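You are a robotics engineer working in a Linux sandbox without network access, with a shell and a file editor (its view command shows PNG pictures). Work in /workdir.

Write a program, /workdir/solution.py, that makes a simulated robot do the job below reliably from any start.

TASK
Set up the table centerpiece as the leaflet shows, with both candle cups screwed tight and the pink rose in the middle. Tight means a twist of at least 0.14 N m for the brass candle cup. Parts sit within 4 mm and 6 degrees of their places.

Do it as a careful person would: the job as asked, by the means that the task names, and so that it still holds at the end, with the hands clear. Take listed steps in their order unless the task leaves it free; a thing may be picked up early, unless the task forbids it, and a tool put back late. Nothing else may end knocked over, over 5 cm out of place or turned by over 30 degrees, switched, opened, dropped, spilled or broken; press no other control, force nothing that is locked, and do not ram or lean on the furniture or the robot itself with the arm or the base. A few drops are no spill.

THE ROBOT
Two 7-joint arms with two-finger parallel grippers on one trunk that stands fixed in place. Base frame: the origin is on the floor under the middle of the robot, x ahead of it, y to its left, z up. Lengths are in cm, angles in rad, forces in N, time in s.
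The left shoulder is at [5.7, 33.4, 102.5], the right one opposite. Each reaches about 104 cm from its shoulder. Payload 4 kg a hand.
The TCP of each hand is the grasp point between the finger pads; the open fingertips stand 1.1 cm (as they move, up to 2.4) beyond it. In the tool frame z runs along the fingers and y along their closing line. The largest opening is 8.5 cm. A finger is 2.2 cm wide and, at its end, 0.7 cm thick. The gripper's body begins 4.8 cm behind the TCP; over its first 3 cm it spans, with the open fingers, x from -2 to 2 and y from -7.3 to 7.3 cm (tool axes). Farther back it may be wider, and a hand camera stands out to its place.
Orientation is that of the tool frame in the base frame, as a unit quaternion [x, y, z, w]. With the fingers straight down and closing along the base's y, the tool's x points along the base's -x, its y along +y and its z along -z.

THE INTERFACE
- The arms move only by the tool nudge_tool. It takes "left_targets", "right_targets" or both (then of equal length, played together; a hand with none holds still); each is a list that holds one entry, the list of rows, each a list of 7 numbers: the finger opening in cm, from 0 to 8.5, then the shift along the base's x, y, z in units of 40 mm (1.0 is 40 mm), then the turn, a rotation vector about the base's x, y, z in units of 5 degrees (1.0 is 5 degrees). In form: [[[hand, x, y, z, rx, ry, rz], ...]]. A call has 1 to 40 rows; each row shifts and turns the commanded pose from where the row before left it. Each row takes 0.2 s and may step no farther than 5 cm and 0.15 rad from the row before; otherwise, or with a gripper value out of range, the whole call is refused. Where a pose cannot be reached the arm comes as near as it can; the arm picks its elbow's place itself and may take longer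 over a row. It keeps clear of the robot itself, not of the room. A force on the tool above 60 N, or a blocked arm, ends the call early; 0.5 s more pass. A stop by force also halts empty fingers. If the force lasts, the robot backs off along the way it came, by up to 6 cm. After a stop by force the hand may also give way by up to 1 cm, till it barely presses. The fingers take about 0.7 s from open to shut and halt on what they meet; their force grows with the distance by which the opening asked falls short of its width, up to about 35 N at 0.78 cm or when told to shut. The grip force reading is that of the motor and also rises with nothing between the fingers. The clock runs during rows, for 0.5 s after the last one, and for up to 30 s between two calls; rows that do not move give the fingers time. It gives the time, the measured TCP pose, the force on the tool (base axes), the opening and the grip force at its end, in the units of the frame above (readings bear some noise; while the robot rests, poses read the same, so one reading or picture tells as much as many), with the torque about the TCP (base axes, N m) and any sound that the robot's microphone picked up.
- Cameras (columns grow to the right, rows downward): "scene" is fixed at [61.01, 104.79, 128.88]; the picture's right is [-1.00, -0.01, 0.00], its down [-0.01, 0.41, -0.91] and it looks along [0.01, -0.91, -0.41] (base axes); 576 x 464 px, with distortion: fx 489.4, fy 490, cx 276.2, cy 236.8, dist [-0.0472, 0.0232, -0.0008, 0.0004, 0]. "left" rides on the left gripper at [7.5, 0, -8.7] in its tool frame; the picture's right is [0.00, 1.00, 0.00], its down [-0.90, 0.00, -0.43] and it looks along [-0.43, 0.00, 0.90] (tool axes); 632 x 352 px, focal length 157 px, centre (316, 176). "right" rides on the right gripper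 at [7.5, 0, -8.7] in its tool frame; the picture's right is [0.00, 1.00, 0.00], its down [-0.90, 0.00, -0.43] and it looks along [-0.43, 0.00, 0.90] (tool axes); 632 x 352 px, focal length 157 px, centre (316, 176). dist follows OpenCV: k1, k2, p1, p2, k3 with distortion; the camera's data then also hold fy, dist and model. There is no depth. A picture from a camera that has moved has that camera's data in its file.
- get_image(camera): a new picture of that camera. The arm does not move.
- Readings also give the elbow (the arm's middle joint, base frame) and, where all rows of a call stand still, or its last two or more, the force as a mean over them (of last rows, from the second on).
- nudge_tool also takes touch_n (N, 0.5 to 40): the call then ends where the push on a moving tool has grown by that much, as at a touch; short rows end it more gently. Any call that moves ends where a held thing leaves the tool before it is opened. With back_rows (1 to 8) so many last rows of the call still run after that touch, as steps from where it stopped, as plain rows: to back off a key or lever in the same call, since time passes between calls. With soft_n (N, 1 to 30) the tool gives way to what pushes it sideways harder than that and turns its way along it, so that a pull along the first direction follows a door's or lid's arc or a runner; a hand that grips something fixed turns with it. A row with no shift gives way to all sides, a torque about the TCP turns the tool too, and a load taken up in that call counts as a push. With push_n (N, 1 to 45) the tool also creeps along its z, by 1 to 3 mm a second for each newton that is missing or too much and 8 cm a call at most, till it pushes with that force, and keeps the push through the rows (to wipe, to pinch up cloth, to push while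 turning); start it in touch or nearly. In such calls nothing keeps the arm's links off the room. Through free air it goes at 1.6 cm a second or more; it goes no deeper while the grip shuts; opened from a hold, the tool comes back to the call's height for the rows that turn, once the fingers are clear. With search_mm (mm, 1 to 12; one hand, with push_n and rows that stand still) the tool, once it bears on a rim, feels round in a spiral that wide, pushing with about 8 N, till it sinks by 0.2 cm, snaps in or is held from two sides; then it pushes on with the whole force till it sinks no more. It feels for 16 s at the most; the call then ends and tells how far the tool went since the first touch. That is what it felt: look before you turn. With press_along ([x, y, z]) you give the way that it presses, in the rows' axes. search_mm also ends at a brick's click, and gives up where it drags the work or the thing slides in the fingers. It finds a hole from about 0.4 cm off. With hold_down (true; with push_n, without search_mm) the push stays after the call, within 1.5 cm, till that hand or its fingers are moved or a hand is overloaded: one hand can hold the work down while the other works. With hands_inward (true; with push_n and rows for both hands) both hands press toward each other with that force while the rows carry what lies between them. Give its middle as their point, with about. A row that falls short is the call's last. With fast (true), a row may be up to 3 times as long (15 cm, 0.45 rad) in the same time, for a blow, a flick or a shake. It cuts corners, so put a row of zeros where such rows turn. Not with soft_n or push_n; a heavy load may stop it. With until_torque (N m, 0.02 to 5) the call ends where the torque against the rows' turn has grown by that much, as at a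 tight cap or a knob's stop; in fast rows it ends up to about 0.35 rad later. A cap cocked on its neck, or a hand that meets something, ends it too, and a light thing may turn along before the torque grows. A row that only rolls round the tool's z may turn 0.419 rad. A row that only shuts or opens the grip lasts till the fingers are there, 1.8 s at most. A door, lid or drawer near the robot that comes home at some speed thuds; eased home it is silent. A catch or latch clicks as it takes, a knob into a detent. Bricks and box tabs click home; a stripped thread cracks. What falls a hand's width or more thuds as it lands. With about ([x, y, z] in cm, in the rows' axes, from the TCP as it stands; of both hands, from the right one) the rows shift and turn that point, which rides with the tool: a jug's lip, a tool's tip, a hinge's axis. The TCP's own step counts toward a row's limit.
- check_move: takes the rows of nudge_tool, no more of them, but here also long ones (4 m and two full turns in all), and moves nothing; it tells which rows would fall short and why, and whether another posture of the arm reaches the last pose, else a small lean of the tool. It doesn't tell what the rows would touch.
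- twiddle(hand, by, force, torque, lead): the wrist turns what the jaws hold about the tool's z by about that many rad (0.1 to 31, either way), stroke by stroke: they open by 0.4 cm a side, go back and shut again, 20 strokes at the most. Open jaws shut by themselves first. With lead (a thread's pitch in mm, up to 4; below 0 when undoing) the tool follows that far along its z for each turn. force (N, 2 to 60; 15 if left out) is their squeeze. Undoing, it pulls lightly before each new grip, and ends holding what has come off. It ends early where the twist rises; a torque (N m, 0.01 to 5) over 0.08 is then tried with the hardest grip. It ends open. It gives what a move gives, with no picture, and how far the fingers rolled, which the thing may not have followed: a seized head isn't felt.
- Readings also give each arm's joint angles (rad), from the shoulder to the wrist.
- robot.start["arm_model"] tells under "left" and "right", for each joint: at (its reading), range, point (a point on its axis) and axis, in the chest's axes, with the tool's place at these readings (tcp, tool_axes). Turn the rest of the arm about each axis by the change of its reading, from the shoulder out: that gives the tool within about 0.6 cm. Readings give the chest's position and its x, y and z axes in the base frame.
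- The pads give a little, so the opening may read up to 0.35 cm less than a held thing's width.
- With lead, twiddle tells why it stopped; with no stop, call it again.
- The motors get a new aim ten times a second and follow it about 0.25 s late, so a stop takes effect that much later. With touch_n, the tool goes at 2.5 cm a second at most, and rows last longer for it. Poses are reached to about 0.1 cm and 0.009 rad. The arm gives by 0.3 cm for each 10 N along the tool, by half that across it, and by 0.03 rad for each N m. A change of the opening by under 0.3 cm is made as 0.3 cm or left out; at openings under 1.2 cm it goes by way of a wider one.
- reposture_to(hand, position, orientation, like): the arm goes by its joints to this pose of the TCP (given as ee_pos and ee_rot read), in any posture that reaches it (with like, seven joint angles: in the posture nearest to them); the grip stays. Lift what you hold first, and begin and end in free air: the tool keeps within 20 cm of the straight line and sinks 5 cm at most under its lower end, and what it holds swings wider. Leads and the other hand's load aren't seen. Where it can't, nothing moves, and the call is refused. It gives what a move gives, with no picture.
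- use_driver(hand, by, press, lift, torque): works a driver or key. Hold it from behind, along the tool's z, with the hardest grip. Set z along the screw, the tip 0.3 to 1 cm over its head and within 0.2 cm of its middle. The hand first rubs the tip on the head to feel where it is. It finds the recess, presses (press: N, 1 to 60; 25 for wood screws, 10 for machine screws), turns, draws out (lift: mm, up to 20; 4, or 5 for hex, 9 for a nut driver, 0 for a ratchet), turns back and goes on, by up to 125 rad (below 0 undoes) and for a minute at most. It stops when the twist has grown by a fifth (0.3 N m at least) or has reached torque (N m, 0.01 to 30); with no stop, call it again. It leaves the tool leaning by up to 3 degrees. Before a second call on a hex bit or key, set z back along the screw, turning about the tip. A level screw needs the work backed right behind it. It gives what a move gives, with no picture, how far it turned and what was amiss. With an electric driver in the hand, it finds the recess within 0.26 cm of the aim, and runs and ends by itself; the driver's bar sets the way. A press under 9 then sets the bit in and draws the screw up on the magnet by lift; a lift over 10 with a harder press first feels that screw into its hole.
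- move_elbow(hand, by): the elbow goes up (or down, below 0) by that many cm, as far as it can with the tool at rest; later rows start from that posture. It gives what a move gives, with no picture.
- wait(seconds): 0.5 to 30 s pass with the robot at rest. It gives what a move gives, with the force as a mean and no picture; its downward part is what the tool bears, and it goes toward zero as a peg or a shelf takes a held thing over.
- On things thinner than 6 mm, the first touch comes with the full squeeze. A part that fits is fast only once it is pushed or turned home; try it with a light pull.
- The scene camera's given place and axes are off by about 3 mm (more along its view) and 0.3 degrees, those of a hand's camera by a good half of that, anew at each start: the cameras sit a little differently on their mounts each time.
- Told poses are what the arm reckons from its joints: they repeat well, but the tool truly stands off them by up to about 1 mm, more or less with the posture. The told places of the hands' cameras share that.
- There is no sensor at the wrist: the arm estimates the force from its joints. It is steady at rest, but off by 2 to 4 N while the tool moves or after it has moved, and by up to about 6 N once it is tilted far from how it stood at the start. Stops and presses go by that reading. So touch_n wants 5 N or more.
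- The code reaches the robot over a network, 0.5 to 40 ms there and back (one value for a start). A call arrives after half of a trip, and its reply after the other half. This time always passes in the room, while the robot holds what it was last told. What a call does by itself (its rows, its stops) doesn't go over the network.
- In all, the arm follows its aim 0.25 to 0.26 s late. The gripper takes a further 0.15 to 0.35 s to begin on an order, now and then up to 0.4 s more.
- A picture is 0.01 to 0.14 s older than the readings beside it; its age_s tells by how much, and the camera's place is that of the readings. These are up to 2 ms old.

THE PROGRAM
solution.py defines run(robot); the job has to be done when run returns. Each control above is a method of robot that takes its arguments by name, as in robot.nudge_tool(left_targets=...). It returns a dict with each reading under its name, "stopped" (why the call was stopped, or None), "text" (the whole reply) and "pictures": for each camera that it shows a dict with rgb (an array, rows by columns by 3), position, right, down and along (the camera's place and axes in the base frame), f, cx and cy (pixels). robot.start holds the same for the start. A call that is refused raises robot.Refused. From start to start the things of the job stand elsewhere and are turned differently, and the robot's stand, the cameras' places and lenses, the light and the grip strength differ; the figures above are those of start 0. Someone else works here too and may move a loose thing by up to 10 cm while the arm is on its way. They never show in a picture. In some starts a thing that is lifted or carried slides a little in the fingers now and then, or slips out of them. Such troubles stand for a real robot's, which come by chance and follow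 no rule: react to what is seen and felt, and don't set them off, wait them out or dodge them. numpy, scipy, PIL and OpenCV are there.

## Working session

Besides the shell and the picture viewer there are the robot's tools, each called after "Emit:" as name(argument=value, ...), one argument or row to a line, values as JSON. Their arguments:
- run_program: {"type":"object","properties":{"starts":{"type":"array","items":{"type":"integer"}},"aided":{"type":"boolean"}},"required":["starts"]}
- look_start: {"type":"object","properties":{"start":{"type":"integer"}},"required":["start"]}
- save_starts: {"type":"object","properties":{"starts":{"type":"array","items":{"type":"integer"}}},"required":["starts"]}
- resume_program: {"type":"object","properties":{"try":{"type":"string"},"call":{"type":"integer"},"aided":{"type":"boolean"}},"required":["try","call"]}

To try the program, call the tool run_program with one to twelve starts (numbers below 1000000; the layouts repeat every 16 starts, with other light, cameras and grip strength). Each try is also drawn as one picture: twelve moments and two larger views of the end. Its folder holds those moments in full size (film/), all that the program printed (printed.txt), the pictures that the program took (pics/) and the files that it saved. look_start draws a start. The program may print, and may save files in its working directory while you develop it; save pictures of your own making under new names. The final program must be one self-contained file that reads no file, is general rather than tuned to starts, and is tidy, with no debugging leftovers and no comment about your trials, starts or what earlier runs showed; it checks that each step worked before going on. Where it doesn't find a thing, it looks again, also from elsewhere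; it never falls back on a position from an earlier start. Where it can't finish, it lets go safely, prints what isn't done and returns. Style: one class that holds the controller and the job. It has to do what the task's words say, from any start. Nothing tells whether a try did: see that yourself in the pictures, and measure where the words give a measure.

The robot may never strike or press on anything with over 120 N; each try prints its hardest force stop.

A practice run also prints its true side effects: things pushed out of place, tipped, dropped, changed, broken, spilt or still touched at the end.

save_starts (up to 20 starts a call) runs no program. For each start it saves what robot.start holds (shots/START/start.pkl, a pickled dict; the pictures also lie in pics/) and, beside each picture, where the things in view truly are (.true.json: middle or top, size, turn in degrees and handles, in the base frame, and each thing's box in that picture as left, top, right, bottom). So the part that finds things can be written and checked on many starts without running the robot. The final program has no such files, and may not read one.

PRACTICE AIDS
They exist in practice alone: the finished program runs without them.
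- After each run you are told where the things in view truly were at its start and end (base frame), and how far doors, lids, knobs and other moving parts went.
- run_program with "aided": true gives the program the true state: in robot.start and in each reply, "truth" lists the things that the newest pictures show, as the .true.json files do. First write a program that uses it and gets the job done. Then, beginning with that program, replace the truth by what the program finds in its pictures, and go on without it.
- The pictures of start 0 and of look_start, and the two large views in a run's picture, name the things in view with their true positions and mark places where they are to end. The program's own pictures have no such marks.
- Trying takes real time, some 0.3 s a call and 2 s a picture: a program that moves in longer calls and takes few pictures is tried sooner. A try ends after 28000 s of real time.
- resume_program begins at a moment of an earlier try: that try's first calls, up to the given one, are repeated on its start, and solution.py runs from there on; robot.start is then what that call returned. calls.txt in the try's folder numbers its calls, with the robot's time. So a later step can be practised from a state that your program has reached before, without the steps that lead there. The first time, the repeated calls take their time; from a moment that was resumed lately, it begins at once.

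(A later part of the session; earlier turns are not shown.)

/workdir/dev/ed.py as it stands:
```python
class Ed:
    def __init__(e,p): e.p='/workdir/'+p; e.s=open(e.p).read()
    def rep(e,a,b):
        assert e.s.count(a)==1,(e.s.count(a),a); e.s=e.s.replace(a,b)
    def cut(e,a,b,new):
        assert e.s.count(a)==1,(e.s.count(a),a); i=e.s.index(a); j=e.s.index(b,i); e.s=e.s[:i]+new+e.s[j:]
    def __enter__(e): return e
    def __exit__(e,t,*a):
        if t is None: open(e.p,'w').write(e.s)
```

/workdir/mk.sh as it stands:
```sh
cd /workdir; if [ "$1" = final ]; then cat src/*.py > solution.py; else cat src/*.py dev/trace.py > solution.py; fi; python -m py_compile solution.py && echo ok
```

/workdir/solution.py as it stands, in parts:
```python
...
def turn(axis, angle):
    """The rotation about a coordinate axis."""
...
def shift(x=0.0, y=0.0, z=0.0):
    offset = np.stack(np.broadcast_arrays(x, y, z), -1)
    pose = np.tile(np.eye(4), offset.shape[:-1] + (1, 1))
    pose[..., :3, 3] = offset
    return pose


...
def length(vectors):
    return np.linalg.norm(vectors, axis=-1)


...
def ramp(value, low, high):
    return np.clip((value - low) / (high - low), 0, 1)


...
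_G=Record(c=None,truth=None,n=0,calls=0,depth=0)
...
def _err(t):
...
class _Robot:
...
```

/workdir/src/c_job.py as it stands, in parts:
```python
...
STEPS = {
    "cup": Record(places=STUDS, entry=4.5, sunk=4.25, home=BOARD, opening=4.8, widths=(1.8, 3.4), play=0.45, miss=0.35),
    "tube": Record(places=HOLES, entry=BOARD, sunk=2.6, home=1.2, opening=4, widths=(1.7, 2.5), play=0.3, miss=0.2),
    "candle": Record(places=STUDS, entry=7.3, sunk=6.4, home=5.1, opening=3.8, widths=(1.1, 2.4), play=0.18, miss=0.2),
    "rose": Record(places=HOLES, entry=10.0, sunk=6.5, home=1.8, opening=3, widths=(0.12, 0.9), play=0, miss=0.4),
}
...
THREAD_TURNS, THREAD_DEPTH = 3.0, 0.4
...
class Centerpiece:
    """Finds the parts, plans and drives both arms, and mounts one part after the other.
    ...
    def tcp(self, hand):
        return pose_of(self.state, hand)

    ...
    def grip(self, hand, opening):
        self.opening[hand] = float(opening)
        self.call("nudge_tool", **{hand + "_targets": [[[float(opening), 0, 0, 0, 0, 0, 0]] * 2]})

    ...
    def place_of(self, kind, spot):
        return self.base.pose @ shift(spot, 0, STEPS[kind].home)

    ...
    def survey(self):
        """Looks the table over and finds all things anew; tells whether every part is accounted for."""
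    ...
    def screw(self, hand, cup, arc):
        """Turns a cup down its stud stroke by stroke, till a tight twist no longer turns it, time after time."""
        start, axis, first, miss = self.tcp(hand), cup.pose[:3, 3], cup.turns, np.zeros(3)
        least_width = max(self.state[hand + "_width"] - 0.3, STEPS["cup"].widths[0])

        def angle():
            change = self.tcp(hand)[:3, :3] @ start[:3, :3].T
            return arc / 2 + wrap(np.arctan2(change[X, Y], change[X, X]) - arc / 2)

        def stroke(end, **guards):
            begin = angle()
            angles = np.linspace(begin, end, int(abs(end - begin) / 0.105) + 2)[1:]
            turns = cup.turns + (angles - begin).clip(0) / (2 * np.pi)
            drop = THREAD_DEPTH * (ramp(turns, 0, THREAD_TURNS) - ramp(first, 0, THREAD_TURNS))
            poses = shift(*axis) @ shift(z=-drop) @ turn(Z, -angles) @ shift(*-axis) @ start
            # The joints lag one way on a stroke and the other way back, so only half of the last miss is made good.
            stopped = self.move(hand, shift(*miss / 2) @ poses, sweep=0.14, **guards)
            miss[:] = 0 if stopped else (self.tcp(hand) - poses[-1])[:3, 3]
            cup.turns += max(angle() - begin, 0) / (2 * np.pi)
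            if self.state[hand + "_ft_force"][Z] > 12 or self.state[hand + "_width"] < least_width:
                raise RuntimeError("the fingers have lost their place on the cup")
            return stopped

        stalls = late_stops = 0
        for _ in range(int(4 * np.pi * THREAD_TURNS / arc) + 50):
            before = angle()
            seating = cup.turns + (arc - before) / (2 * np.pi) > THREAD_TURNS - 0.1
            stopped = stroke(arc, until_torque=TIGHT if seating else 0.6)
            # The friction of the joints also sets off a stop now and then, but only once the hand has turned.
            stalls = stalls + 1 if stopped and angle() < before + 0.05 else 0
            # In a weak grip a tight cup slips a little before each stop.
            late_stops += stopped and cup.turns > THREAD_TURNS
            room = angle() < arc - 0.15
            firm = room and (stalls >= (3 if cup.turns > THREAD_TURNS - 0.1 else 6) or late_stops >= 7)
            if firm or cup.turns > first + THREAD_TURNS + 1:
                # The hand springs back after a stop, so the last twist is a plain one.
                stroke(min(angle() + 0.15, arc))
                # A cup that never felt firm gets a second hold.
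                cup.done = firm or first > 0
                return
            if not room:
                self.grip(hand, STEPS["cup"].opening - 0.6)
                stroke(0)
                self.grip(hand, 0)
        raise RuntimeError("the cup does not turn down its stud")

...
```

```bash
cd /workdir/dev && python scr.py 060; python cupyaw.py 060 2>&1 | cut -c1-250| tail -5; f=../runs/060_start203/log.txt; n=$(grep -n "! screw" $f | head -1| cut -d: -f1); m=$(grep -n "> screw" $f | awk -F: -v n=$n '$1<n{x=$1}END{print x}'); sed -n "$((m-8)),$((n+4))p" $f | grep -v ' pic ' | sed 's/  */ /g; s/\[ /[/g; s/ \]/]/g; s/until_torque/ut/; s/stopped in row/row/; s/(.* hand): the torque.*//' | cut -c1-150;  m=$(grep -n "> tighten" $f | head -1| cut -d: -f1); sed -n "$((m)),$((m+22))p" $f | grep -v ' pic ' | sed 's/  */ /g; s/\[ /[/g; s/ \]/]/g; s/until_torque/ut/; s/stopped in row/row/; s/(.* hand): the torque.*//' | cut -c1-150
```

```text
060_start202 3.00 z-2/+3 o+2 xy3 d0.51 | 3.23 z-1/+4 o+2 xy10 d0.51
060_start203 ERR z-2/+13 o+13 xy10 d0.53 | 3.53 z-1/+7 o+1 xy18 d0.29 | 4.81 z-1/+4 o+0 xy6 d0.00
060_start204 3.05 z-2/+2 o+1 xy3 d0.52 | 3.03 z-2/+3 o+3 xy5 d0.51
060_start211 3.13 z-4/+4 o+3 xy4 d0.52 | 3.06 z-4/+0 o+0 xy4 d0.50
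60_start202   +0 turns3.00 0.07/r2 0.2/r2 0.36/r- ||   +0 turns3.23 0.08/r2 -0.13/r2 0.04/r-
60_start203   -8 turns273.1 0.02/r- 0.06/r- 0.07/r- || +120 turns3.53 -0.02/r2 -0.03/r2 0.31/r- ||   +9 turns4.81 -0.06/r2 -0.09/r2 0.09/r-
60_start204   +0 turns3.05 0.07/r2 0.11/r2 0.37/r- ||   +0 turns3.03 0.19/r2 0.16/r2 0.54/r-
60_start211   -1 turns3.13 -0.03/r2 0.04/r2 0.16/r- ||   +0 turns3.06 0.06/r2 0.13/r2 0.24/r-
 110.5 #70 < gauge False cup@[76.74 18.35 81.79] t0.0 ERR[0.14 -0.05 0.19] 0.0 sup0.66 h2.8 t40 | base@[65.73 7.42 76.24] t0.0 ERR[0.13 0.02 0.04] -0.
 114.8 #71 . l 19 {'touch_n': 9} [76.21 17.18 82.55] w2.92 F [0.1 -0.7 0.8] T [0.12 0.04 0.22] row 16 (left hand): the force on the tool changed 
 115.7 #72 . l 2 [76.32 17.27 83.02] w2.92 F [-0.5 -1.9 -1.5] T [0.24 -0.35 0.05] 
 116.6 #73 . l 2 {'touch_n': 9} [75.89 17.74 83.07] w2.92 F [1.4 -0.6 0.1] T [0.1 0.01 0.2] 
 119.7 #74 . l 14 {'touch_n': 9} [75.88 17.82 82.02] w2.92 F [1.2 -0.1 1.7] T [-0.12 0.13 0.2] row 13 (left hand): the force on the tool changed 
 119.7 #74 > screw 
 123.2 #75 . l 15 {'ut': 0.6} [76.1 19.08 82.12] w2.92 F [0.2 -2.2 -0.2] T [-0.29 -0.19 0.] 
 124.5 #76 . l 2 [76.24 19.26 82.02] w4.16 F [-0.4 2.2 -0.1] T [-0.16 0. -0.01] 
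 128.0 #77 . l 15 [75.74 17.79 82.02] w4.16 F [0. -0.4 0.7] T [0. -0.08 0.06] 
 129.3 #78 . l 2 [75.71 17.82 82.03] w2.96 F [-0.7 0.8 0.8] T [0.09 -0.12 0.21] 
 132.8 #79 . l 15 {'ut': 0.6} [76.09 19.15 82.14] w2.96 F [-5.3 4.6 -0.8] T [-0.1 -0.3 -0.04] 
 134.4 #80 . l 2 [76.09 19.15 82.16] w4.20 F [-0.9 2.4 -0.4] T [-0.34 -0.2 -0.07] 
 138.2 #81 . l 16 [75.87 17.68 81.85] w4.20 F [0.7 0.1 0.2] T [-0.1 0.03 0.06] 
 139.5 #82 . l 2 [75.82 17.86 81.92] w2.92 F [-1.8 1.7 0.8] T [0.16 -0.11 0.18] 
 143.2 #83 . l 16 {'ut': 0.6} [76.13 19.08 82.03] w2.92 F [-3.5 2. 1.] T [0.09 -0.2 0.02] 
 144.6 #84 . l 2 [76.23 18.97 81.92] w4.16 F [-0.2 1.3 -1.4] T [-0.15 -0.17 0.04] 
 148.3 #85 . l 16 [75.87 17.73 81.93] w4.16 F [0.4 0.5 1.9] T [-0.19 -0.11 0.06] 
 149.8 #86 . l 2 [75.83 17.84 81.9] w2.92 F [-0.6 1.2 1.4] T [0.1 -0.07 0.19] 
 153.3 #87 . l 15 {'ut': 0.6} [76.14 19.05 82.] w2.89 F [-3.1 1.5 0.1] T [-0.03 -0.22 -0.01] 
 154.6 #88 . l 2 [76.23 19.05 81.91] w4.24 F [-0.3 2.7 -0.6] T [-0.23 -0.09 -0.03] 
 158.1 #89 . l 15 [75.93 17.77 81.99] w4.24 F [0. 0.5 -0.1] T [-0.09 -0.22 0.05] 
 159.4 #90 . l 2 [75.81 17.83 81.95] w2.89 F [-1.7 0. 0.4] T [0.1 -0.19 0.26] 
 162.9 #91 . l 15 {'ut': 0.6} [76.14 19.1 82.05] w2.83 F [-4.4 1.4 -1.8] T [-0.2 -0.14 -0.03] 
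 164.2 #92 . l 2 [76.23 19.09 81.95] w4.20 F [-0.6 1.2 -1.3] T [-0.25 -0.14 -0.02] 
 167.9 #93 . l 16 [75.87 17.72 82.03] w4.20 F [0.7 -0.6 0.1] T [-0.09 -0.04 0.27] 
 169.4 #94 . l 2 [75.88 17.85 81.95] w2.92 F [0.1 1.6 1.2] T [-0.16 -0.12 0.11] 
 172.9 #95 . l 15 {'ut': 0.6} [76.14 19.07 82.08] w2.89 F [-0.8 1.5 0.9] T [-0.13 -0.14 -0.05] 
 174.2 #96 . l 2 [76.14 19.06 81.96] w4.24 F [0. 1.7 -0.1] T [-0.24 -0.16 0.04] 
 177.7 #97 . l 15 [75.88 17.72 81.98] w4.24 F [0.8 -0.1 0.3] T [0.09 0.08 0.04] 
 179.2 #98 . l 2 [75.81 17.88 81.93] w2.92 F [-1. 1. 1.] T [0.16 0.03 0.21] 
 183.2 #99 . l 16 {'ut': 0.6} [76.14 19.08 82.04] w2.89 F [-4.6 2.6 -0.5] T [-0.17 -0.12 0.09] 
 184.9 #100 . l 2 [76.14 19.09 82.05] w4.24 F [0.7 0.7 -1.1] T [-0.2 -0.1 -0.08] 
 188.4 #101 . l 15 [76.01 17.7 81.81] w4.24 F [1.3 0.8 1.4] T [-0.23 0.12 0.13] 
 189.9 #102 . l 2 [75.89 17.88 81.8] w2.89 F [-2. 1.8 2.2] T [-0.08 -0.09 0.15] 
 193.4 #103 . l 15 {'ut': 0.6} [76.21 19. 81.9] w2.89 F [-3.5 3.1 0.4] T [0.03 -0.32 -0.04] 
 195.1 #104 . l 2 [76.21 19. 81.9] w4.20 F [-0.3 1.2 -1.2] T [-0.23 -0.3 0.03] 
 199.0 #105 . l 16 [75.99 17.65 81.71] w4.20 F [0.9 0. 0.5] T [0.06 0.03 0.2] 
 200.3 #106 . l 2 [75.92 17.88 81.78] w2.92 F [-0.1 1.3 1.6] T [-0.04 0.12 0.23] 
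 203.8 #107 . l 15 {'ut': 0.6} [76.2 18.99 81.85] w2.92 F [-4.1 4.7 3.4] T [0.03 -0.31 -0.06] 
 205.5 #108 . l 2 [76.19 18.99 81.86] w4.16 F [-0.6 2.3 -0.2] T [-0.35 -0.32 -0.09] 
 209.0 #109 . l 15 [76.05 17.6 81.64] w4.20 F [0.5 0.9 2.] T [-0.16 0.19 0.09] 
 210.3 #110 . l 2 [75.9 17.87 81.74] w2.92 F [-3.7 2.1 5.3] T [0.3 -0.05 0.15] 
 214.0 #111 . l 16 {'ut': 0.6} [76.22 18.99 81.84] w2.92 F [-3.4 4.9 4.8] T [-0.04 -0.09 -0.04] 
 216.0 #112 . l 2 [76.22 18.99 81.84] w4.16 F [0.4 0.7 -0.1] T [-0.14 -0.02 0.1] 
 219.7 #113 . l 16 [76.13 17.61 81.63] w4.20 F [0.4 1.7 4.1] T [-0.11 0.15 0.11] 
 221.2 #114 . l 2 [75.94 17.78 81.72] w2.96 F [-4.1 3. 5.1] T [0.2 -0.08 0.03] 
 224.7 #115 . l 15 {'ut': 0.6} [76.22 18.97 81.82] w2.96 F [-7.3 7.5 7.9] T [-0.08 -0.24 -0.05] 
 226.9 #116 . l 2 [76.22 18.97 81.81] w4.20 F [-0.5 2.9 -1.5] T [-0.31 -0.22 -0.12] 
 230.4 #117 . l 15 [76.13 17.69 81.63] w4.20 F [-0.2 1.9 4.5] T [-0.16 0.05 -0.02] 
 231.9 #118 . l 2 [76.06 17.86 81.73] w2.92 F [-4.4 2.3 5.8] T [0.28 -0.29 0.04] 
 235.4 #119 . l 15 {'ut': 0.24} [76.33 18.85 81.82] w2.89 F [-3.7 3.5 7.6] T [-0.23 -0.06 -0.08] 
 237.1 #120 . l 2 [76.33 18.85 81.82] w4.24 F [-0.9 1.5 -0.7] T [-0.21 -0.14 0.04] 
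 240.6 #121 . l 15 [76.06 17.89 81.58] w4.28 F [0.8 3. 6.7] T [-0.08 0.1 0.12] 
 242.1 #122 . l 2 [76.02 17.82 81.72] w2.83 F [-1.4 2.5 7.5] T [0.06 -0.02 0.1] 
 245.6 #123 . l 15 {'ut': 0.24} [76.29 18.9 81.83] w2.83 F [-3.6 1.2 9.2] T [-0.14 -0.4 0.18] 
 247.3 #124 . l 2 [76.29 18.9 81.83] w4.20 F [-0.3 1.5 -0.6] T [-0.1 -0.19 0.06] 
 250.8 #125 . l 15 [76.05 17.92 81.61] w4.24 F [-0.2 2.2 7.7] T [0. -0.08 -0.08] 
 252.8 #126 . l 2 [76.01 17.85 81.71] w2.89 F [0. 1.9 9.2] T [-0.05 0.04 -0.01] 
 257.5 #127 . l 15 {'ut': 0.24} [76.28 18.89 81.8] w2.89 F [-0.3 0.5 10.7] T [-0.36 -0.14 -0.09] 
 259.2 #128 . l 2 [76.28 18.89 81.79] w4.24 F [-0.5 2.7 -1.3] T [-0.4 -0.17 -0.07] 
 262.7 #129 . l 15 [75.99 17.94 81.58] w4.24 F [0.2 1.4 11.1] T [0.08 0.16 0.16] 
 264.4 #130 . l 2 [75.97 17.81 81.72] w2.92 F [-0.6 -0.7 11.5] T [0.31 0.05 0.15] 
 267.9 #131 . l 15 {'ut': 0.24} [76.21 18.97 81.79] w2.89 F [0.9 -2.2 11.1] T [-0.32 -0.12 0.02] 
 269.6 #132 . l 2 [76.23 18.98 81.74] w4.24 F [-0.6 1.9 -1.1] T [-0.28 -0.17 0.06] 
 273.1 #133 . l 15 [75.7 18.06 81.57] w4.12 F [-4.2 0.3 12.7] T [0.02 0. 0.07] 
 273.1 #133 ! screw RuntimeError('the fingers have lost their place on the cup') 
 273.1 #133 > let_go 
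 275.3 #134 . l 2 [75.64 18.17 81.63] w4.80 F [-0.3 0.8 0.1] T [0. -0.18 -0.06] 
 276.8 #135 . l 5 [72.34 16.03 85.11] w4.80 F [0.5 -0.1 0.6] T [-0.05 -0.08 0.16] 
 277.5 #136 . l 1 [72.45 16.07 86.33] w4.80 F [0.4 0. 0.1] T [-0.05 -0.13 -0.03] 
 583.8 #306 > tighten 
 603.9 #307 . l 23 [76.72 18.14 89.65] w4.80 F [0.2 0.1 -0.5] T [-0.06 0. -0.11] 
 607.4 #308 . l 15 {'touch_n': 9} [76.51 18.1 82.08] w4.80 F [1.6 0.1 0.9] T [-0.07 0.23 0.12] 
 608.9 #309 . l 2 [76.49 18.12 82.11] w2.89 F [1.5 -0.2 1.1] T [-0.03 0.31 0.12] 
 608.9 #309 > screw 
 613.4 #310 . l 20 {'ut': 0.24} [76.64 18.83 82.13] w2.89 F [-1.8 -0.7 0.9] T [-0.2 -0.05 0.03] 
 614.7 #311 . l 2 [76.77 19. 82.1] w4.20 F [0.6 1.1 -1.3] T [-0.08 0.09 -0.11] 
 619.2 #312 . l 20 [76.46 18.05 82.18] w4.20 F [0.9 -0.7 -0.5] T [0.09 0. -0.05] 
 620.5 #313 . l 2 [76.45 18.06 82.17] w2.89 F [0.5 -0.1 -0.5] T [0.06 -0.01 -0.04] 
 626.2 #314 . l 20 {'ut': 0.24} [76.63 18.85 82.15] w2.89 F [-6.1 0.3 3.7] T [-0.04 0.02 -0.12] 
 627.9 #315 . l 2 [76.63 18.85 82.15] w4.20 F [0. 0.7 0.5] T [-0.04 -0.08 -0.1] 
 632.4 #316 . l 20 [76.58 18.12 82.07] w4.20 F [0.5 0.6 -0.4] T [-0.11 0.02 -0.04] 
 634.2 #317 . l 2 [76.53 18.17 82.08] w2.83 F [-1.2 2. 1.3] T [-0.01 0.11 -0.03] 
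 641.0 #318 . l 20 {'ut': 0.24} [76.68 18.72 82.07] w2.83 F [-0.8 1. -1.3] T [-0.02 -0.03 -0.12] row 20 
 642.3 #319 . l 2 [76.68 18.72 82.07] w4.20 F [0. 0.4 -1.3] T [-0.1 0.01 -0.01] 
 646.8 #320 . l 20 [76.53 18.16 82.11] w4.20 F [0.7 -0.3 -0.1] T [0.09 0.05 -0.13] 
 648.1 #321 . l 2 [76.49 18.14 82.11] w2.89 F [-1. 1. 0.8] T [0.13 0.01 -0.11] 
 649.0 #322 . l 21 {'ut': 0.24} [76.48 18.15 82.11] w2.89 F [-0.1 0.8 0.6] T [-0.12 0.05 -0.3] row 2 
 649.9 #323 . l 20 {'ut': 0.24} [76.48 18.18 82.12] w2.89 F [0.9 1.2 0.9] T [0.04 0.26 0.04] row 3 
 650.7 #324 . l 19 {'ut': 0.24} [76.48 18.19 82.12] w2.89 F [0.6 0.3 0.5] T [-0.04 0.08 0.12] row 2 
 651.5 #325 . l 19 {'ut': 0.24} [76.46 18.17 82.12] w2.89 F [-0.2 0.2 -1.1] T [0.03 -0.08 -0.06] row 2 
 652.3 #326 . l 19 {'ut': 0.24} [76.46 18.18 82.12] w2.89 F [0.9 1.4 1.] T [-0.11 0.08 -0.09] row 2 
 653.2 #327 . l 2 [76.44 18.21 82.11] w2.96 F [1.1 -0.4 0.1] T [0.07 0.21 0.09] 
```

```bash
cd /workdir && ls runs/059_start211 runs/059_start211/pics | head -30; ls runs/059_start211/pics | wc -l; awk '{print $1,$2,$4}' runs/059_start211/calls.txt | awk '{k=$3; if (k=="get_image") {n++} else if (k=="wait") {printf "%s@%d ", $1,$2}}'; echo; awk '{print $1,$2,$4}' runs/059_start202/calls.txt | awk '{k=$3; if (k=="wait") {printf "%s@%d ", $1,$2}}'
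```

```text
runs/059_start211:
calls.txt
film
film.png
pics
printed.txt
solution.py

runs/059_start211/pics:
000_left.json
000_left.png
000_right.json
000_right.png
000_scene.json
000_scene.png
006_right.json
006_right.png
013_right.json
013_right.png
017_right.json
017_right.png
020_right.json
020_right.png
024_right.json
024_right.png
029_left.json
029_left.png
032_left.json
032_left.png
036_left.json
684
3@14 9@20 12@24 15@28 18@32 22@36 25@40 28@43 31@47 34@50 37@54 40@57 43@60 414@752 417@756 420@759 423@763 426@767 430@772 433@776 436@779 439@783 442@786 445@790 448@793 451@796 531@940 534@943 537@947 540@950 543@954 547@960 550@964 553@967 556@970 559@974 562@977 565@980 568@983 590@1050 593@1053 596@1057 599@1062 602@1066 606@1071 609@1075 612@1078 615@1082 618@1086 621@1089 624@1092 627@1095 696@1232 699@1235 702@1239 705@1245 708@1249 712@1254 715@1257 718@1261 721@1264 724@1268 727@1272 730@1275 733@1278 786@1367 789@1370 792@1373 795@1377 798@1381 802@1387 805@1390 808@1393 811@1397 814@1401 817@1405 820@1408 823@1411 828@1431 831@1435 834@1438 837@1442 840@1446 844@1451 847@1455 850@1458 853@1462 856@1466 859@1469 862@1473 865@1476 870@1495 873@1498 876@1502 879@1505 882@1510 886@1516 889@1520 892@1524 895@1528 898@1533 901@1536 904@1539 907@1543 912@1562 915@1565 918@1569 921@1573 924@1577 928@1582 931@1587 934@1592 937@1596 940@1600 943@1604 946@1608 949@1611 954@1629 957@1632 960@1636 966@1644 969@1648 973@1653 976@1656 979@1660 982@1663 985@1667 988@1671 991@1674 994@1677 999@1695 1002@1698 1005@1702 1008@1706 1011@1711 1015@1717 1018@1721 1021@1724 1024@1728 1027@1732 1030@1735 1033@1739 1036@1743 1041@1761 1044@1765 1047@1768 1053@1777 1056@1782 1060@1787 1063@1790 1066@1794 1069@1798 1072@1801 1075@1805 1078@1808 1081@1811 
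8@18 14@24 17@28 20@31 23@35 27@40 30@43 33@47 36@50 39@54 42@57 45@60 48@63 557@955 560@958 563@962 566@965 569@969 573@974 576@978 579@981 582@985 585@988 588@992 591@995 594@998 672@1138 675@1141 678@1144 681@1148 684@1152 688@1158 691@1162 694@1165 697@1170 700@1174 703@1177 706@1180 709@1183 749@1257 755@1265 758@1268 761@1272 764@1276 768@1282 771@1285 774@1289 777@1292 780@1296 783@1299 786@1303 789@1306 794@1325 797@1328 800@1332 803@1336 806@1340 810@1345 813@1350 816@1354 819@1358 822@1361 825@1365 828@1368 831@1372 836@1392 839@1395 842@1398 848@1407 851@1411 855@1417 858@1421 861@1425 864@1429 867@1433 870@1436 873@1439 876@1442 881@1464 884@1467 887@1470 890@1474 893@1478 897@1483 900@1487 903@1490 906@1494 909@1499 912@1503 915@1506 918@1509 923@1531 926@1534 929@1538 932@1542 935@1546 939@1552 942@1555 950@1566 953@1569 956@1573 959@1576 962@1580 965@1583 970@1604 973@1608 976@1612 982@1620 985@1625 989@1630 992@1634 995@1637 998@1641 1001@1644 1004@1647 1007@1651 1010@1654 1015@1676 1018@1679 1021@1683 1024@1687 1027@1691 1031@1696 1034@1701 1037@1704 1040@1708 1043@1711 1046@1716 1049@1719 1052@1722 
```

```bash
cd /workdir/dev && python - <<'E'
from ed import Ed
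with Ed('src/c_job.py') as e:
    e.rep('''        start, axis, first, miss = self.tcp(hand), cup.pose[:3, 3], cup.turns, np.zeros(3)
''','''        start, axis, first, miss = self.tcp(hand), cup.pose[:3, 3], cup.turns, np.zeros(3)
        # Fingers that rub on the cup's dish would turn it back, so the later holds are a little higher.
        higher = shift(z=0.15) @ start
''')
    e.rep('''            turns = cup.turns + (angles - begin).clip(0) / (2 * np.pi)
            drop = THREAD_DEPTH * (ramp(turns, 0, THREAD_TURNS) - ramp(first, 0, THREAD_TURNS))
            poses = shift(*axis) @ shift(z=-drop) @ turn(Z, -angles) @ shift(*-axis) @ start
''','''            poses = shift(*axis) @ turn(Z, -angles) @ shift(*-axis) @ start
''')
    e.rep('''                self.grip(hand, STEPS["cup"].opening - 0.6)
                stroke(0)
''','''                self.grip(hand, STEPS["cup"].opening - 0.6)
                start = higher
                stroke(0)
''')
E
cat > ex23.py <<'E'

def run(robot):
    _G.c=c=Centerpiece(_Robot(robot));c.surveys=0
    c.survey()
    for p in list(c.loose):
        for spot in STEPS[p.kind].places:
            if length(p.pose[:3,3]-c.place_of(p.kind,spot)[:3,3])<1.6 and (p.kind,spot) not in c.mounted:
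                c.loose=[q for q in c.loose if q is not p];c.mounted[p.kind,spot]=p;p.done=True;p.doubtful=False;p.turns=3;p.pose=c.place_of(p.kind,spot)
    print(list(c.mounted),[_err(p) for p in c.loose])
    for i in range(2):
        print(c.survey(),list(c.mounted),[_err(p) for p in c.loose])
    _pk.dump(_G.pics,open('views.pkl','wb'))
E
cd .. && sh mk.sh && cat dev/ex23.py >> solution.py
```

```text
ok
```

Emit:
resume_program(
  try="059_start211",
  call=825,
  aided=true,
)

```text
start 211: the program ran to its end; ended at 1600 s after 126 calls; force stops 0; side effects: none; picture: runs/061_start211/film.png
truly, at the start (base frame, cm): centerpiece base middle [65.7, 12.0, 76.2], turned -137.0 degrees; glass tube vase middle [72.6, 45.0, 78.4], turned 6.0 degrees; white silk rose middle [45.3, 4.2, 75.2], turned 13.0 degrees; glass tube vase middle [85.7, 41.0, 78.4], turned -75.0 degrees; pink silk rose middle [53.0, -20.9, 75.2], turned -117.0 degrees; glass tube vase middle [72.6, 33.8, 78.4], turned -113.0 degrees; white silk rose middle [64.5, -12.7, 75.2], turned 119.0 degrees; red taper candle middle [91.2, 22.3, 82.7], turned -135.0 degrees; red taper candle middle [51.6, -14.1, 82.7], turned -135.0 degrees; brass candle cup middle [77.8, 9.5, 75.8], turned 116.0 degrees; brass candle cup middle [48.3, 12.4, 75.8], turned -155.0 degrees; rose holder middle [44.2, -6.7, 75.8], turned -135.0 degrees
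truly, at the end (base frame, cm): centerpiece base middle [65.7, 12.0, 76.2], turned -137.0 degrees; glass tube vase middle [65.7, 12.0, 79.6], turned -21.0 degrees; white silk rose middle [71.0, 16.3, 84.6], turned -54.0 degrees; glass tube vase middle [70.9, 16.8, 79.6], turned -90.0 degrees; pink silk rose middle [66.2, 12.3, 84.6], turned 19.0 degrees; glass tube vase middle [60.7, 7.2, 79.6], turned -139.0 degrees; white silk rose middle [64.2, -15.4, 75.2], turned 135.0 degrees; red taper candle middle [54.4, 1.5, 86.6], turned -152.0 degrees; red taper candle middle [77.1, 22.6, 86.6], turned -92.0 degrees; brass candle cup middle [77.1, 22.5, 79.5], turned 172.0 degrees; brass candle cup middle [54.4, 1.4, 79.5], turned -123.0 degrees; rose holder middle [44.2, -6.7, 75.8], turned -135.0 degrees
[('cup', -15.5), ('cup', 15.5), ('tube', -7.0), ('tube', 0.0), ('tube', 7.0), ('candle', 15.5), ('candle', -15.5), ('rose', 0.0), ('rose', 7.0)] ['rose@[ 63.89 -15.63  75.16] t83.6 ERR[-0.31 -0.23 -0.04] -0.4 sup0.72']
True [('cup', -15.5), ('cup', 15.5), ('tube', -7.0), ('tube', 0.0), ('tube', 7.0), ('candle', 15.5), ('candle', -15.5), ('rose', 0.0), ('rose', 7.0)] ['rose@[ 64.38 -15.18  75.19] t83.9 ERR[ 0.18  0.22 -0.01] -0.1 sup0.79']
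True [('cup', -15.5), ('cup', 15.5), ('tube', -7.0), ('tube', 0.0), ('tube', 7.0), ('candle', 15.5), ('candle', -15.5), ('rose', 0.0), ('rose', 7.0)] ['rose@[ 63.7  -15.86  75.12] t83.3 ERR[-0.5  -0.46 -0.08] -0.7 sup0.71']
```

Emit:
resume_program(
  try="059_start202",
  call=791,
  aided=true,
)

```text
start 202: the program ran to its end; ended at 1489 s after 126 calls; force stops 0; side effects: none; picture: runs/062_start202/film.png
truly, at the start (base frame, cm): centerpiece base middle [64.3, 12.0, 76.2], turned -135.0 degrees; glass tube vase middle [74.3, 49.4, 78.4], turned 178.0 degrees; white silk rose middle [29.5, 1.0, 74.8], turned 137.0 degrees; glass tube vase middle [83.7, 12.4, 78.4], turned -154.0 degrees; pink silk rose middle [60.9, -8.5, 75.2], turned -5.0 degrees; glass tube vase middle [96.9, 31.0, 78.4], turned 165.0 degrees; white silk rose middle [47.6, -1.2, 82.8], turned 103.0 degrees; red taper candle middle [90.5, 24.7, 82.7], turned -135.0 degrees; red taper candle middle [51.6, -14.1, 82.7], turned -135.0 degrees; brass candle cup middle [64.4, 39.5, 75.8], turned 135.0 degrees; brass candle cup middle [40.1, 12.9, 75.8], turned -159.0 degrees; rose holder middle [44.2, -6.7, 75.8], turned -135.0 degrees
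truly, at the end (base frame, cm): centerpiece base middle [64.4, 12.1, 76.2], turned -135.0 degrees; glass tube vase middle [59.5, 7.1, 79.6], turned 140.0 degrees; white silk rose middle [68.7, 17.2, 84.6], turned 85.0 degrees; glass tube vase middle [64.4, 12.1, 79.6], turned -158.0 degrees; pink silk rose middle [64.7, 11.7, 84.6], turned 43.0 degrees; glass tube vase middle [69.3, 17.1, 79.6], turned 173.0 degrees; white silk rose middle [59.8, 6.7, 84.6], turned 111.0 degrees; red taper candle middle [53.5, 1.1, 86.6], turned -174.0 degrees; red taper candle middle [75.3, 23.2, 86.6], turned -89.0 degrees; brass candle cup middle [53.5, 1.1, 79.5], turned 49.0 degrees; brass candle cup middle [75.3, 23.1, 79.5], turned 102.0 degrees; rose holder middle [44.2, -6.7, 75.8], turned -135.0 degrees
[('cup', 15.5), ('cup', -15.5), ('tube', 7.0), ('tube', -7.0), ('tube', 0.0), ('candle', 15.5), ('candle', -15.5), ('rose', 7.0), ('rose', 0.0), ('rose', -7.0)] []
True [('cup', 15.5), ('cup', -15.5), ('tube', 7.0), ('tube', -7.0), ('tube', 0.0), ('candle', 15.5), ('candle', -15.5), ('rose', 7.0), ('rose', 0.0)] ['rose@[68.76 17.04 84.72] t6.2 ERR[ 0.06 -0.16  0.12] -0.8 sup0.71']
True [('cup', 15.5), ('cup', -15.5), ('tube', 7.0), ('tube', -7.0), ('tube', 0.0), ('candle', 15.5), ('candle', -15.5), ('rose', 7.0), ('rose', 0.0)] ['rose@[59.9   6.53 84.65] t2.0 ERR[ 0.1  -0.17  0.05] -1.0 sup0.76']
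```

```bash
cd /workdir && ls && wc -l src/*.py && cat mk.sh && cat src/a_geometry.py
```

```text
__pycache__
data
dev
mk.sh
pics
runs
shots
solution.py
src
start0
tr.py
v
  250 src/a_geometry.py
  495 src/b_vision.py
  989 src/c_job.py
 1734 total
cd /workdir; if [ "$1" = final ]; then cat src/*.py > solution.py; else cat src/*.py dev/trace.py > solution.py; fi; python -m py_compile solution.py && echo ok
"""Sets up the table centerpiece in the leaflet's order: cups, tubes, candles, roses.

Lengths are in cm. A pose is a 4 x 4 matrix, and most helpers take whole stacks of them.
"""
import itertools
from contextlib import suppress
from copy import copy
from types import SimpleNamespace as Record

import cv2
import numpy as np
from scipy import ndimage
from scipy.spatial.transform import Rotation

X, Y, Z = 0, 1, 2
HANDS = ("left", "right")
OTHER = {"left": "right", "right": "left"}

# ---------------------------------------------------------------- poses


def turn(axis, angle):
    """The rotation about a coordinate axis."""
    angle = np.asarray(angle, float)
    pose = np.tile(np.eye(4), angle.shape + (1, 1))
    i, j = (axis + 1) % 3, (axis + 2) % 3
    pose[..., i, i] = pose[..., j, j] = np.cos(angle)
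    pose[..., j, i] = np.sin(angle)
    pose[..., i, j] = -np.sin(angle)
    return pose


def shift(x=0.0, y=0.0, z=0.0):
    offset = np.stack(np.broadcast_arrays(x, y, z), -1)
    pose = np.tile(np.eye(4), offset.shape[:-1] + (1, 1))
    pose[..., :3, 3] = offset
    return pose


def spin(vector):
    """The rotation that a rotation vector stands for."""
    pose = np.tile(np.eye(4), vector.shape[:-1] + (1, 1))
    pose[..., :3, :3] = Rotation.from_rotvec(vector.reshape(-1, 3)).as_matrix().reshape(vector.shape + (3,))
    return pose


def place(pose, points):
    """Points given in the frame of a pose, in the frame that holds the pose."""
    return points @ pose[..., :3, :3].swapaxes(-1, -2) + pose[..., None, :3, 3]


def local(pose, points):
    return (points - pose[:3, 3]) @ pose[:3, :3]


def length(vectors):
    return np.linalg.norm(vectors, axis=-1)


def unit(vectors):
    return vectors / np.maximum(length(vectors), 1e-9)[..., None]


def wrap(angle):
    return (angle + np.pi) % (2 * np.pi) - np.pi


def difference(start, end):
    """The shift and the rotation vector from one pose to another, in base axes."""
    change = end[..., :3, :3] @ start[..., :3, :3].swapaxes(-1, -2)
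    vector = Rotation.from_matrix(change.reshape(-1, 3, 3)).as_rotvec().reshape(change.shape[:-1])
    return end[..., :3, 3] - start[..., :3, 3], vector


def between(start, end, stride=2.0, sweep=0.08):
    """Evenly spaced poses after start, up to end, along a new third last axis."""
    step, vector = difference(start, end)
    count = int(max(length(step).max() / stride, length(vector).max() / sweep)) + 1
    share = np.arange(1, count + 1)[:, None] / count
    poses = spin(vector[..., None, :] * share) @ start[..., None, :, :]
    poses[..., :3, 3] = start[..., None, :3, 3] + step[..., None, :] * share
    return poses


def through(keys, stride=2.0, sweep=0.08):
    """Evenly spaced poses along the straight lines through key poses."""
    keys = np.broadcast_arrays(*keys)
    legs = [between(a, b, stride, sweep) for a, b in zip(keys, keys[1:])]
    return np.concatenate([keys[0][..., None, :, :]] + legs, -3)


def aim(azimuth, lean):
    """A tool that leans from straight down toward an azimuth, with its camera on top."""
    return turn(Z, azimuth) @ turn(Y, np.pi - lean) @ turn(Z, np.pi)


def along(foot, axis):
    """A pose at foot whose z is the given axis."""
    axis = unit(np.asarray(axis, float))
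    return shift(*foot) @ turn(Z, np.arctan2(axis[Y], axis[X])) @ turn(Y, np.arccos(np.clip(axis[Z], -1, 1)))


# ---------------------------------------------------------------- the robot's arms

SHOULDER = {"left": np.array([6.0, 33.0, 102.5]), "right": np.array([6.0, -33.0, 102.5])}
UPPER_ARM, FOREARM, HAND_LENGTH = 42.08, 31.43, 30.95
LINKS = ((0, 0), (0, 0), (1.18, 0), (0, UPPER_ARM), (-1.28, 0), (0, FOREARM), (0, 0))
SIDE = {"left": 1, "right": -1}
JOINT_SIGN = {"left": np.array([-1, 1, 1, 1, 1, 1, 1]), "right": np.array([1, 1, -1, 1, -1, 1, -1])}
JOINT_LOW = np.array([-3.054, -2.199, -3.054, 0.035, -3.054, -2.042, -3.054])
JOINT_HIGH = np.array([3.054, 2.199, 3.054, 2.53, 3.054, 2.042, 3.054])
LINK_RADIUS = 5.3
REACH = 72.3


def forward(hand, joints):
    """The frames of the seven joints and of the TCP."""
    angles = joints * JOINT_SIGN[hand]
    frame, frames = shift(*SHOULDER[hand]), []
    for i, (aside, link) in enumerate(LINKS):
        frame = frame @ shift(y=aside * SIDE[hand], z=link) @ turn(Y if i % 2 else Z, angles[..., i])
        frames.append(frame)
    return frames + [frame @ shift(z=HAND_LENGTH) @ turn(Z, np.pi)]


def inverse(hand, pose, swivel, flip):
    """Rough joint angles for a pose; swivel swings the elbow outward from on top, flip (+-1) bends the wrist."""
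    reach = wrist_offset(hand, pose)
    bend = np.arccos(np.clip((length(reach) ** 2 - UPPER_ARM ** 2 - FOREARM ** 2) / (2 * UPPER_ARM * FOREARM), -1, 1))
    heading = np.arctan2(reach[..., Y], reach[..., X])
    upper = (turn(Z, heading) @ turn(Y, np.arccos(unit(reach)[..., Z])) @ turn(Z, -swivel * SIDE[hand])
             @ turn(Y, -np.arctan2(FOREARM * np.sin(bend), UPPER_ARM + FOREARM * np.cos(bend))))
    wrist = (upper @ turn(Y, bend)).swapaxes(-1, -2)[..., :3, :3] @ (pose @ turn(Z, np.pi))[..., :3, :3]

    def euler(m, sign):
        return (np.arctan2(sign * m[..., Y, Z], sign * m[..., X, Z]), sign * np.arccos(np.clip(m[..., Z, Z], -1, 1)),
                np.arctan2(sign * m[..., Z, Y], -sign * m[..., Z, X]))

    ahead = np.where(upper[..., X, Z] * np.cos(heading) + upper[..., Y, Z] * np.sin(heading) < 0, -1, 1)
    return np.stack(np.broadcast_arrays(*euler(upper, ahead), bend, *euler(wrist, flip)), -1) * JOINT_SIGN[hand]


def follow(hand, joints, path):
    """The joint angles along a path, for an arm that always moves its joints least."""
    track = []
    for k in range(path.shape[-3]):
        for _ in range(2):
            frames = forward(hand, joints)
            axes = np.stack([f[..., :3, Y if i % 2 else Z] for i, f in enumerate(frames[:7])], -2)
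            arms = np.stack([frames[7][..., :3, 3] - f[..., :3, 3] for f in frames[:7]], -2)
            rates = np.concatenate([np.cross(axes, arms) / 100, axes], -1) * JOINT_SIGN[hand][:, None]
            step, vector = difference(frames[7], path[..., k, :, :])
            error = np.concatenate([step / 100, vector], -1)[..., None]
            change = rates @ np.linalg.solve(rates.swapaxes(-1, -2) @ rates + 1e-5 * np.eye(6), error)
            joints = joints + np.clip(change[..., 0], -0.3, 0.3)
        track.append(joints)
    return np.stack(track, -2)


def joint_room(joints):
    """How far the joints are from their limits, the least of them."""
    return np.minimum(joints - JOINT_LOW, JOINT_HIGH - joints).min(-1)


def fingertip(opening):
    """How far the fingertips stand beyond the TCP."""
    return np.sqrt(5.75 ** 2 - (opening / 2 - 0.57) ** 2) - 3.3


def hand_balls(opening):
    """Balls (x, y, z, radius) that cover a hand, in its tool frame."""
    gap, tip, wide = opening / 2, fingertip(opening), opening / 8.5
    finger = [(x, gap + 0.4, tip - back, 0.45) for x in (-0.68, 0.68) for back in (0.42, 1.3, 2.2, 3.1)]
    finger += [(0, gap + 1.2, tip - 4.3, 1.35), (0, gap + 1.9, tip - 5.5, 1.4),
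               (0, 3.4 + 2.3 * wide, -4.8 - 1.9 * wide, 1.45), (0, 4.2 + 0.8 * wide, -6.4 - 2.2 * wide, 1.5),
               (0, 1 + gap / 2, tip / 2 - 6.7, 1.8)]
    body = [(0, 0, -10, 3.9), (0, 0, -13, 3.9), (7.6, 0, -9.4, 2.1), (5.5, 0, -12.5, 1.8), (-4.6, 0, -9.8, 2.4),
            (-4.6, 0, -11.5, 2.4), (6, 2, -18.5, 3), (6, -2, -18.5, 3)]
    body += [(x, y, -7.4, 1.5) for x in (-2.1, 2.1) for y in (-0.9, 0.9)]
    body += [(0, 0, z, 4.7) for z in (-17.5, -21.5, -26)]
    return np.array(finger + [(x, -y, z, r) for x, y, z, r in finger] + body)


def carried(pose, balls):
    """Balls that ride on a pose."""
    centres = place(pose, balls[:, :3])
    return np.concatenate([centres, np.broadcast_to(balls[:, 3:], centres.shape[:-1] + (1,))], -1)


def link_balls(frames):
    """Balls that cover an arm from the middle of its upper arm to its wrist."""
    upper = np.array([(0, 0, z, LINK_RADIUS) for z in np.linspace(UPPER_ARM / 2, UPPER_ARM, 4)])
    lower = np.array([(0, 0, z, LINK_RADIUS) for z in np.linspace(FOREARM / 5, FOREARM, 5)])
    return np.concatenate([carried(frames[2], upper), carried(frames[4], lower)], -2)


def arm_balls(hand, joints, balls):
    frames = forward(hand, joints)
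    return np.concatenate([carried(frames[7], balls), link_balls(frames)], -2)


def wrist_offset(hand, pose):
    return pose[..., :3, 3] - HAND_LENGTH * pose[..., :3, Z] - SHOULDER[hand]


def raised(hand, pose, level):
    """A pose lifted to a level, and drawn toward the shoulder as far as the arm's reach demands."""
    if level < pose[Z, 3] + 0.1:
        return pose
    pose = shift(z=level - pose[Z, 3]) @ pose
    offset = wrist_offset(hand, pose)
    excess = max(length(offset[:2]) - np.sqrt(max(REACH ** 2 - offset[Z] ** 2, 0)) + 0.5, 0)
    return shift(*-excess * unit(offset[:2])) @ pose


# ---------------------------------------------------------------- solids


def block(pose, half):
    return Record(pose=pose, half=np.array(half, float))


def drum(pose, radius, low, high):
    return Record(pose=pose @ shift(z=(low + high) / 2), half=np.array([radius, (high - low) / 2]))


def distance(solid, points):
    """From points to the surface of a block or drum, below zero inside it."""
    offsets = np.abs(local(solid.pose, points))
    if len(solid.half) == 2:
        offsets = np.stack([np.hypot(offsets[..., X], offsets[..., Y]), offsets[..., Z]], -1)
    offsets = offsets - solid.half
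    return length(np.maximum(offsets, 0)) + np.minimum(offsets.max(-1), 0)


def clearance(balls, solids):
    """The least gap between each set of balls and the solids."""
    gaps = np.full(balls.shape[:-1], 99.0)
    for solid in solids:
        near = length(balls[..., :3] - solid.pose[:3, 3]) < length(solid.half) + 10
        gaps[near] = np.minimum(gaps[near], distance(solid, balls[near][:, :3]) - balls[near][:, 3])
    return gaps.min(-1)


def arm_solids(hand, joints):
    """Solids that cover a whole arm."""
    frames = forward(hand, joints)
    return [drum(frames[2], LINK_RADIUS, -5, UPPER_ARM + 5), drum(frames[4], LINK_RADIUS, -5, FOREARM + 5),
            drum(frames[7], 4.8, -HAND_LENGTH - 5, -6), block(frames[7] @ shift(1.5, 0, -14), (8.5, 4.5, 7.5)),
            block(frames[7] @ shift(z=-4), (2, 7.3, 6.4))]
```

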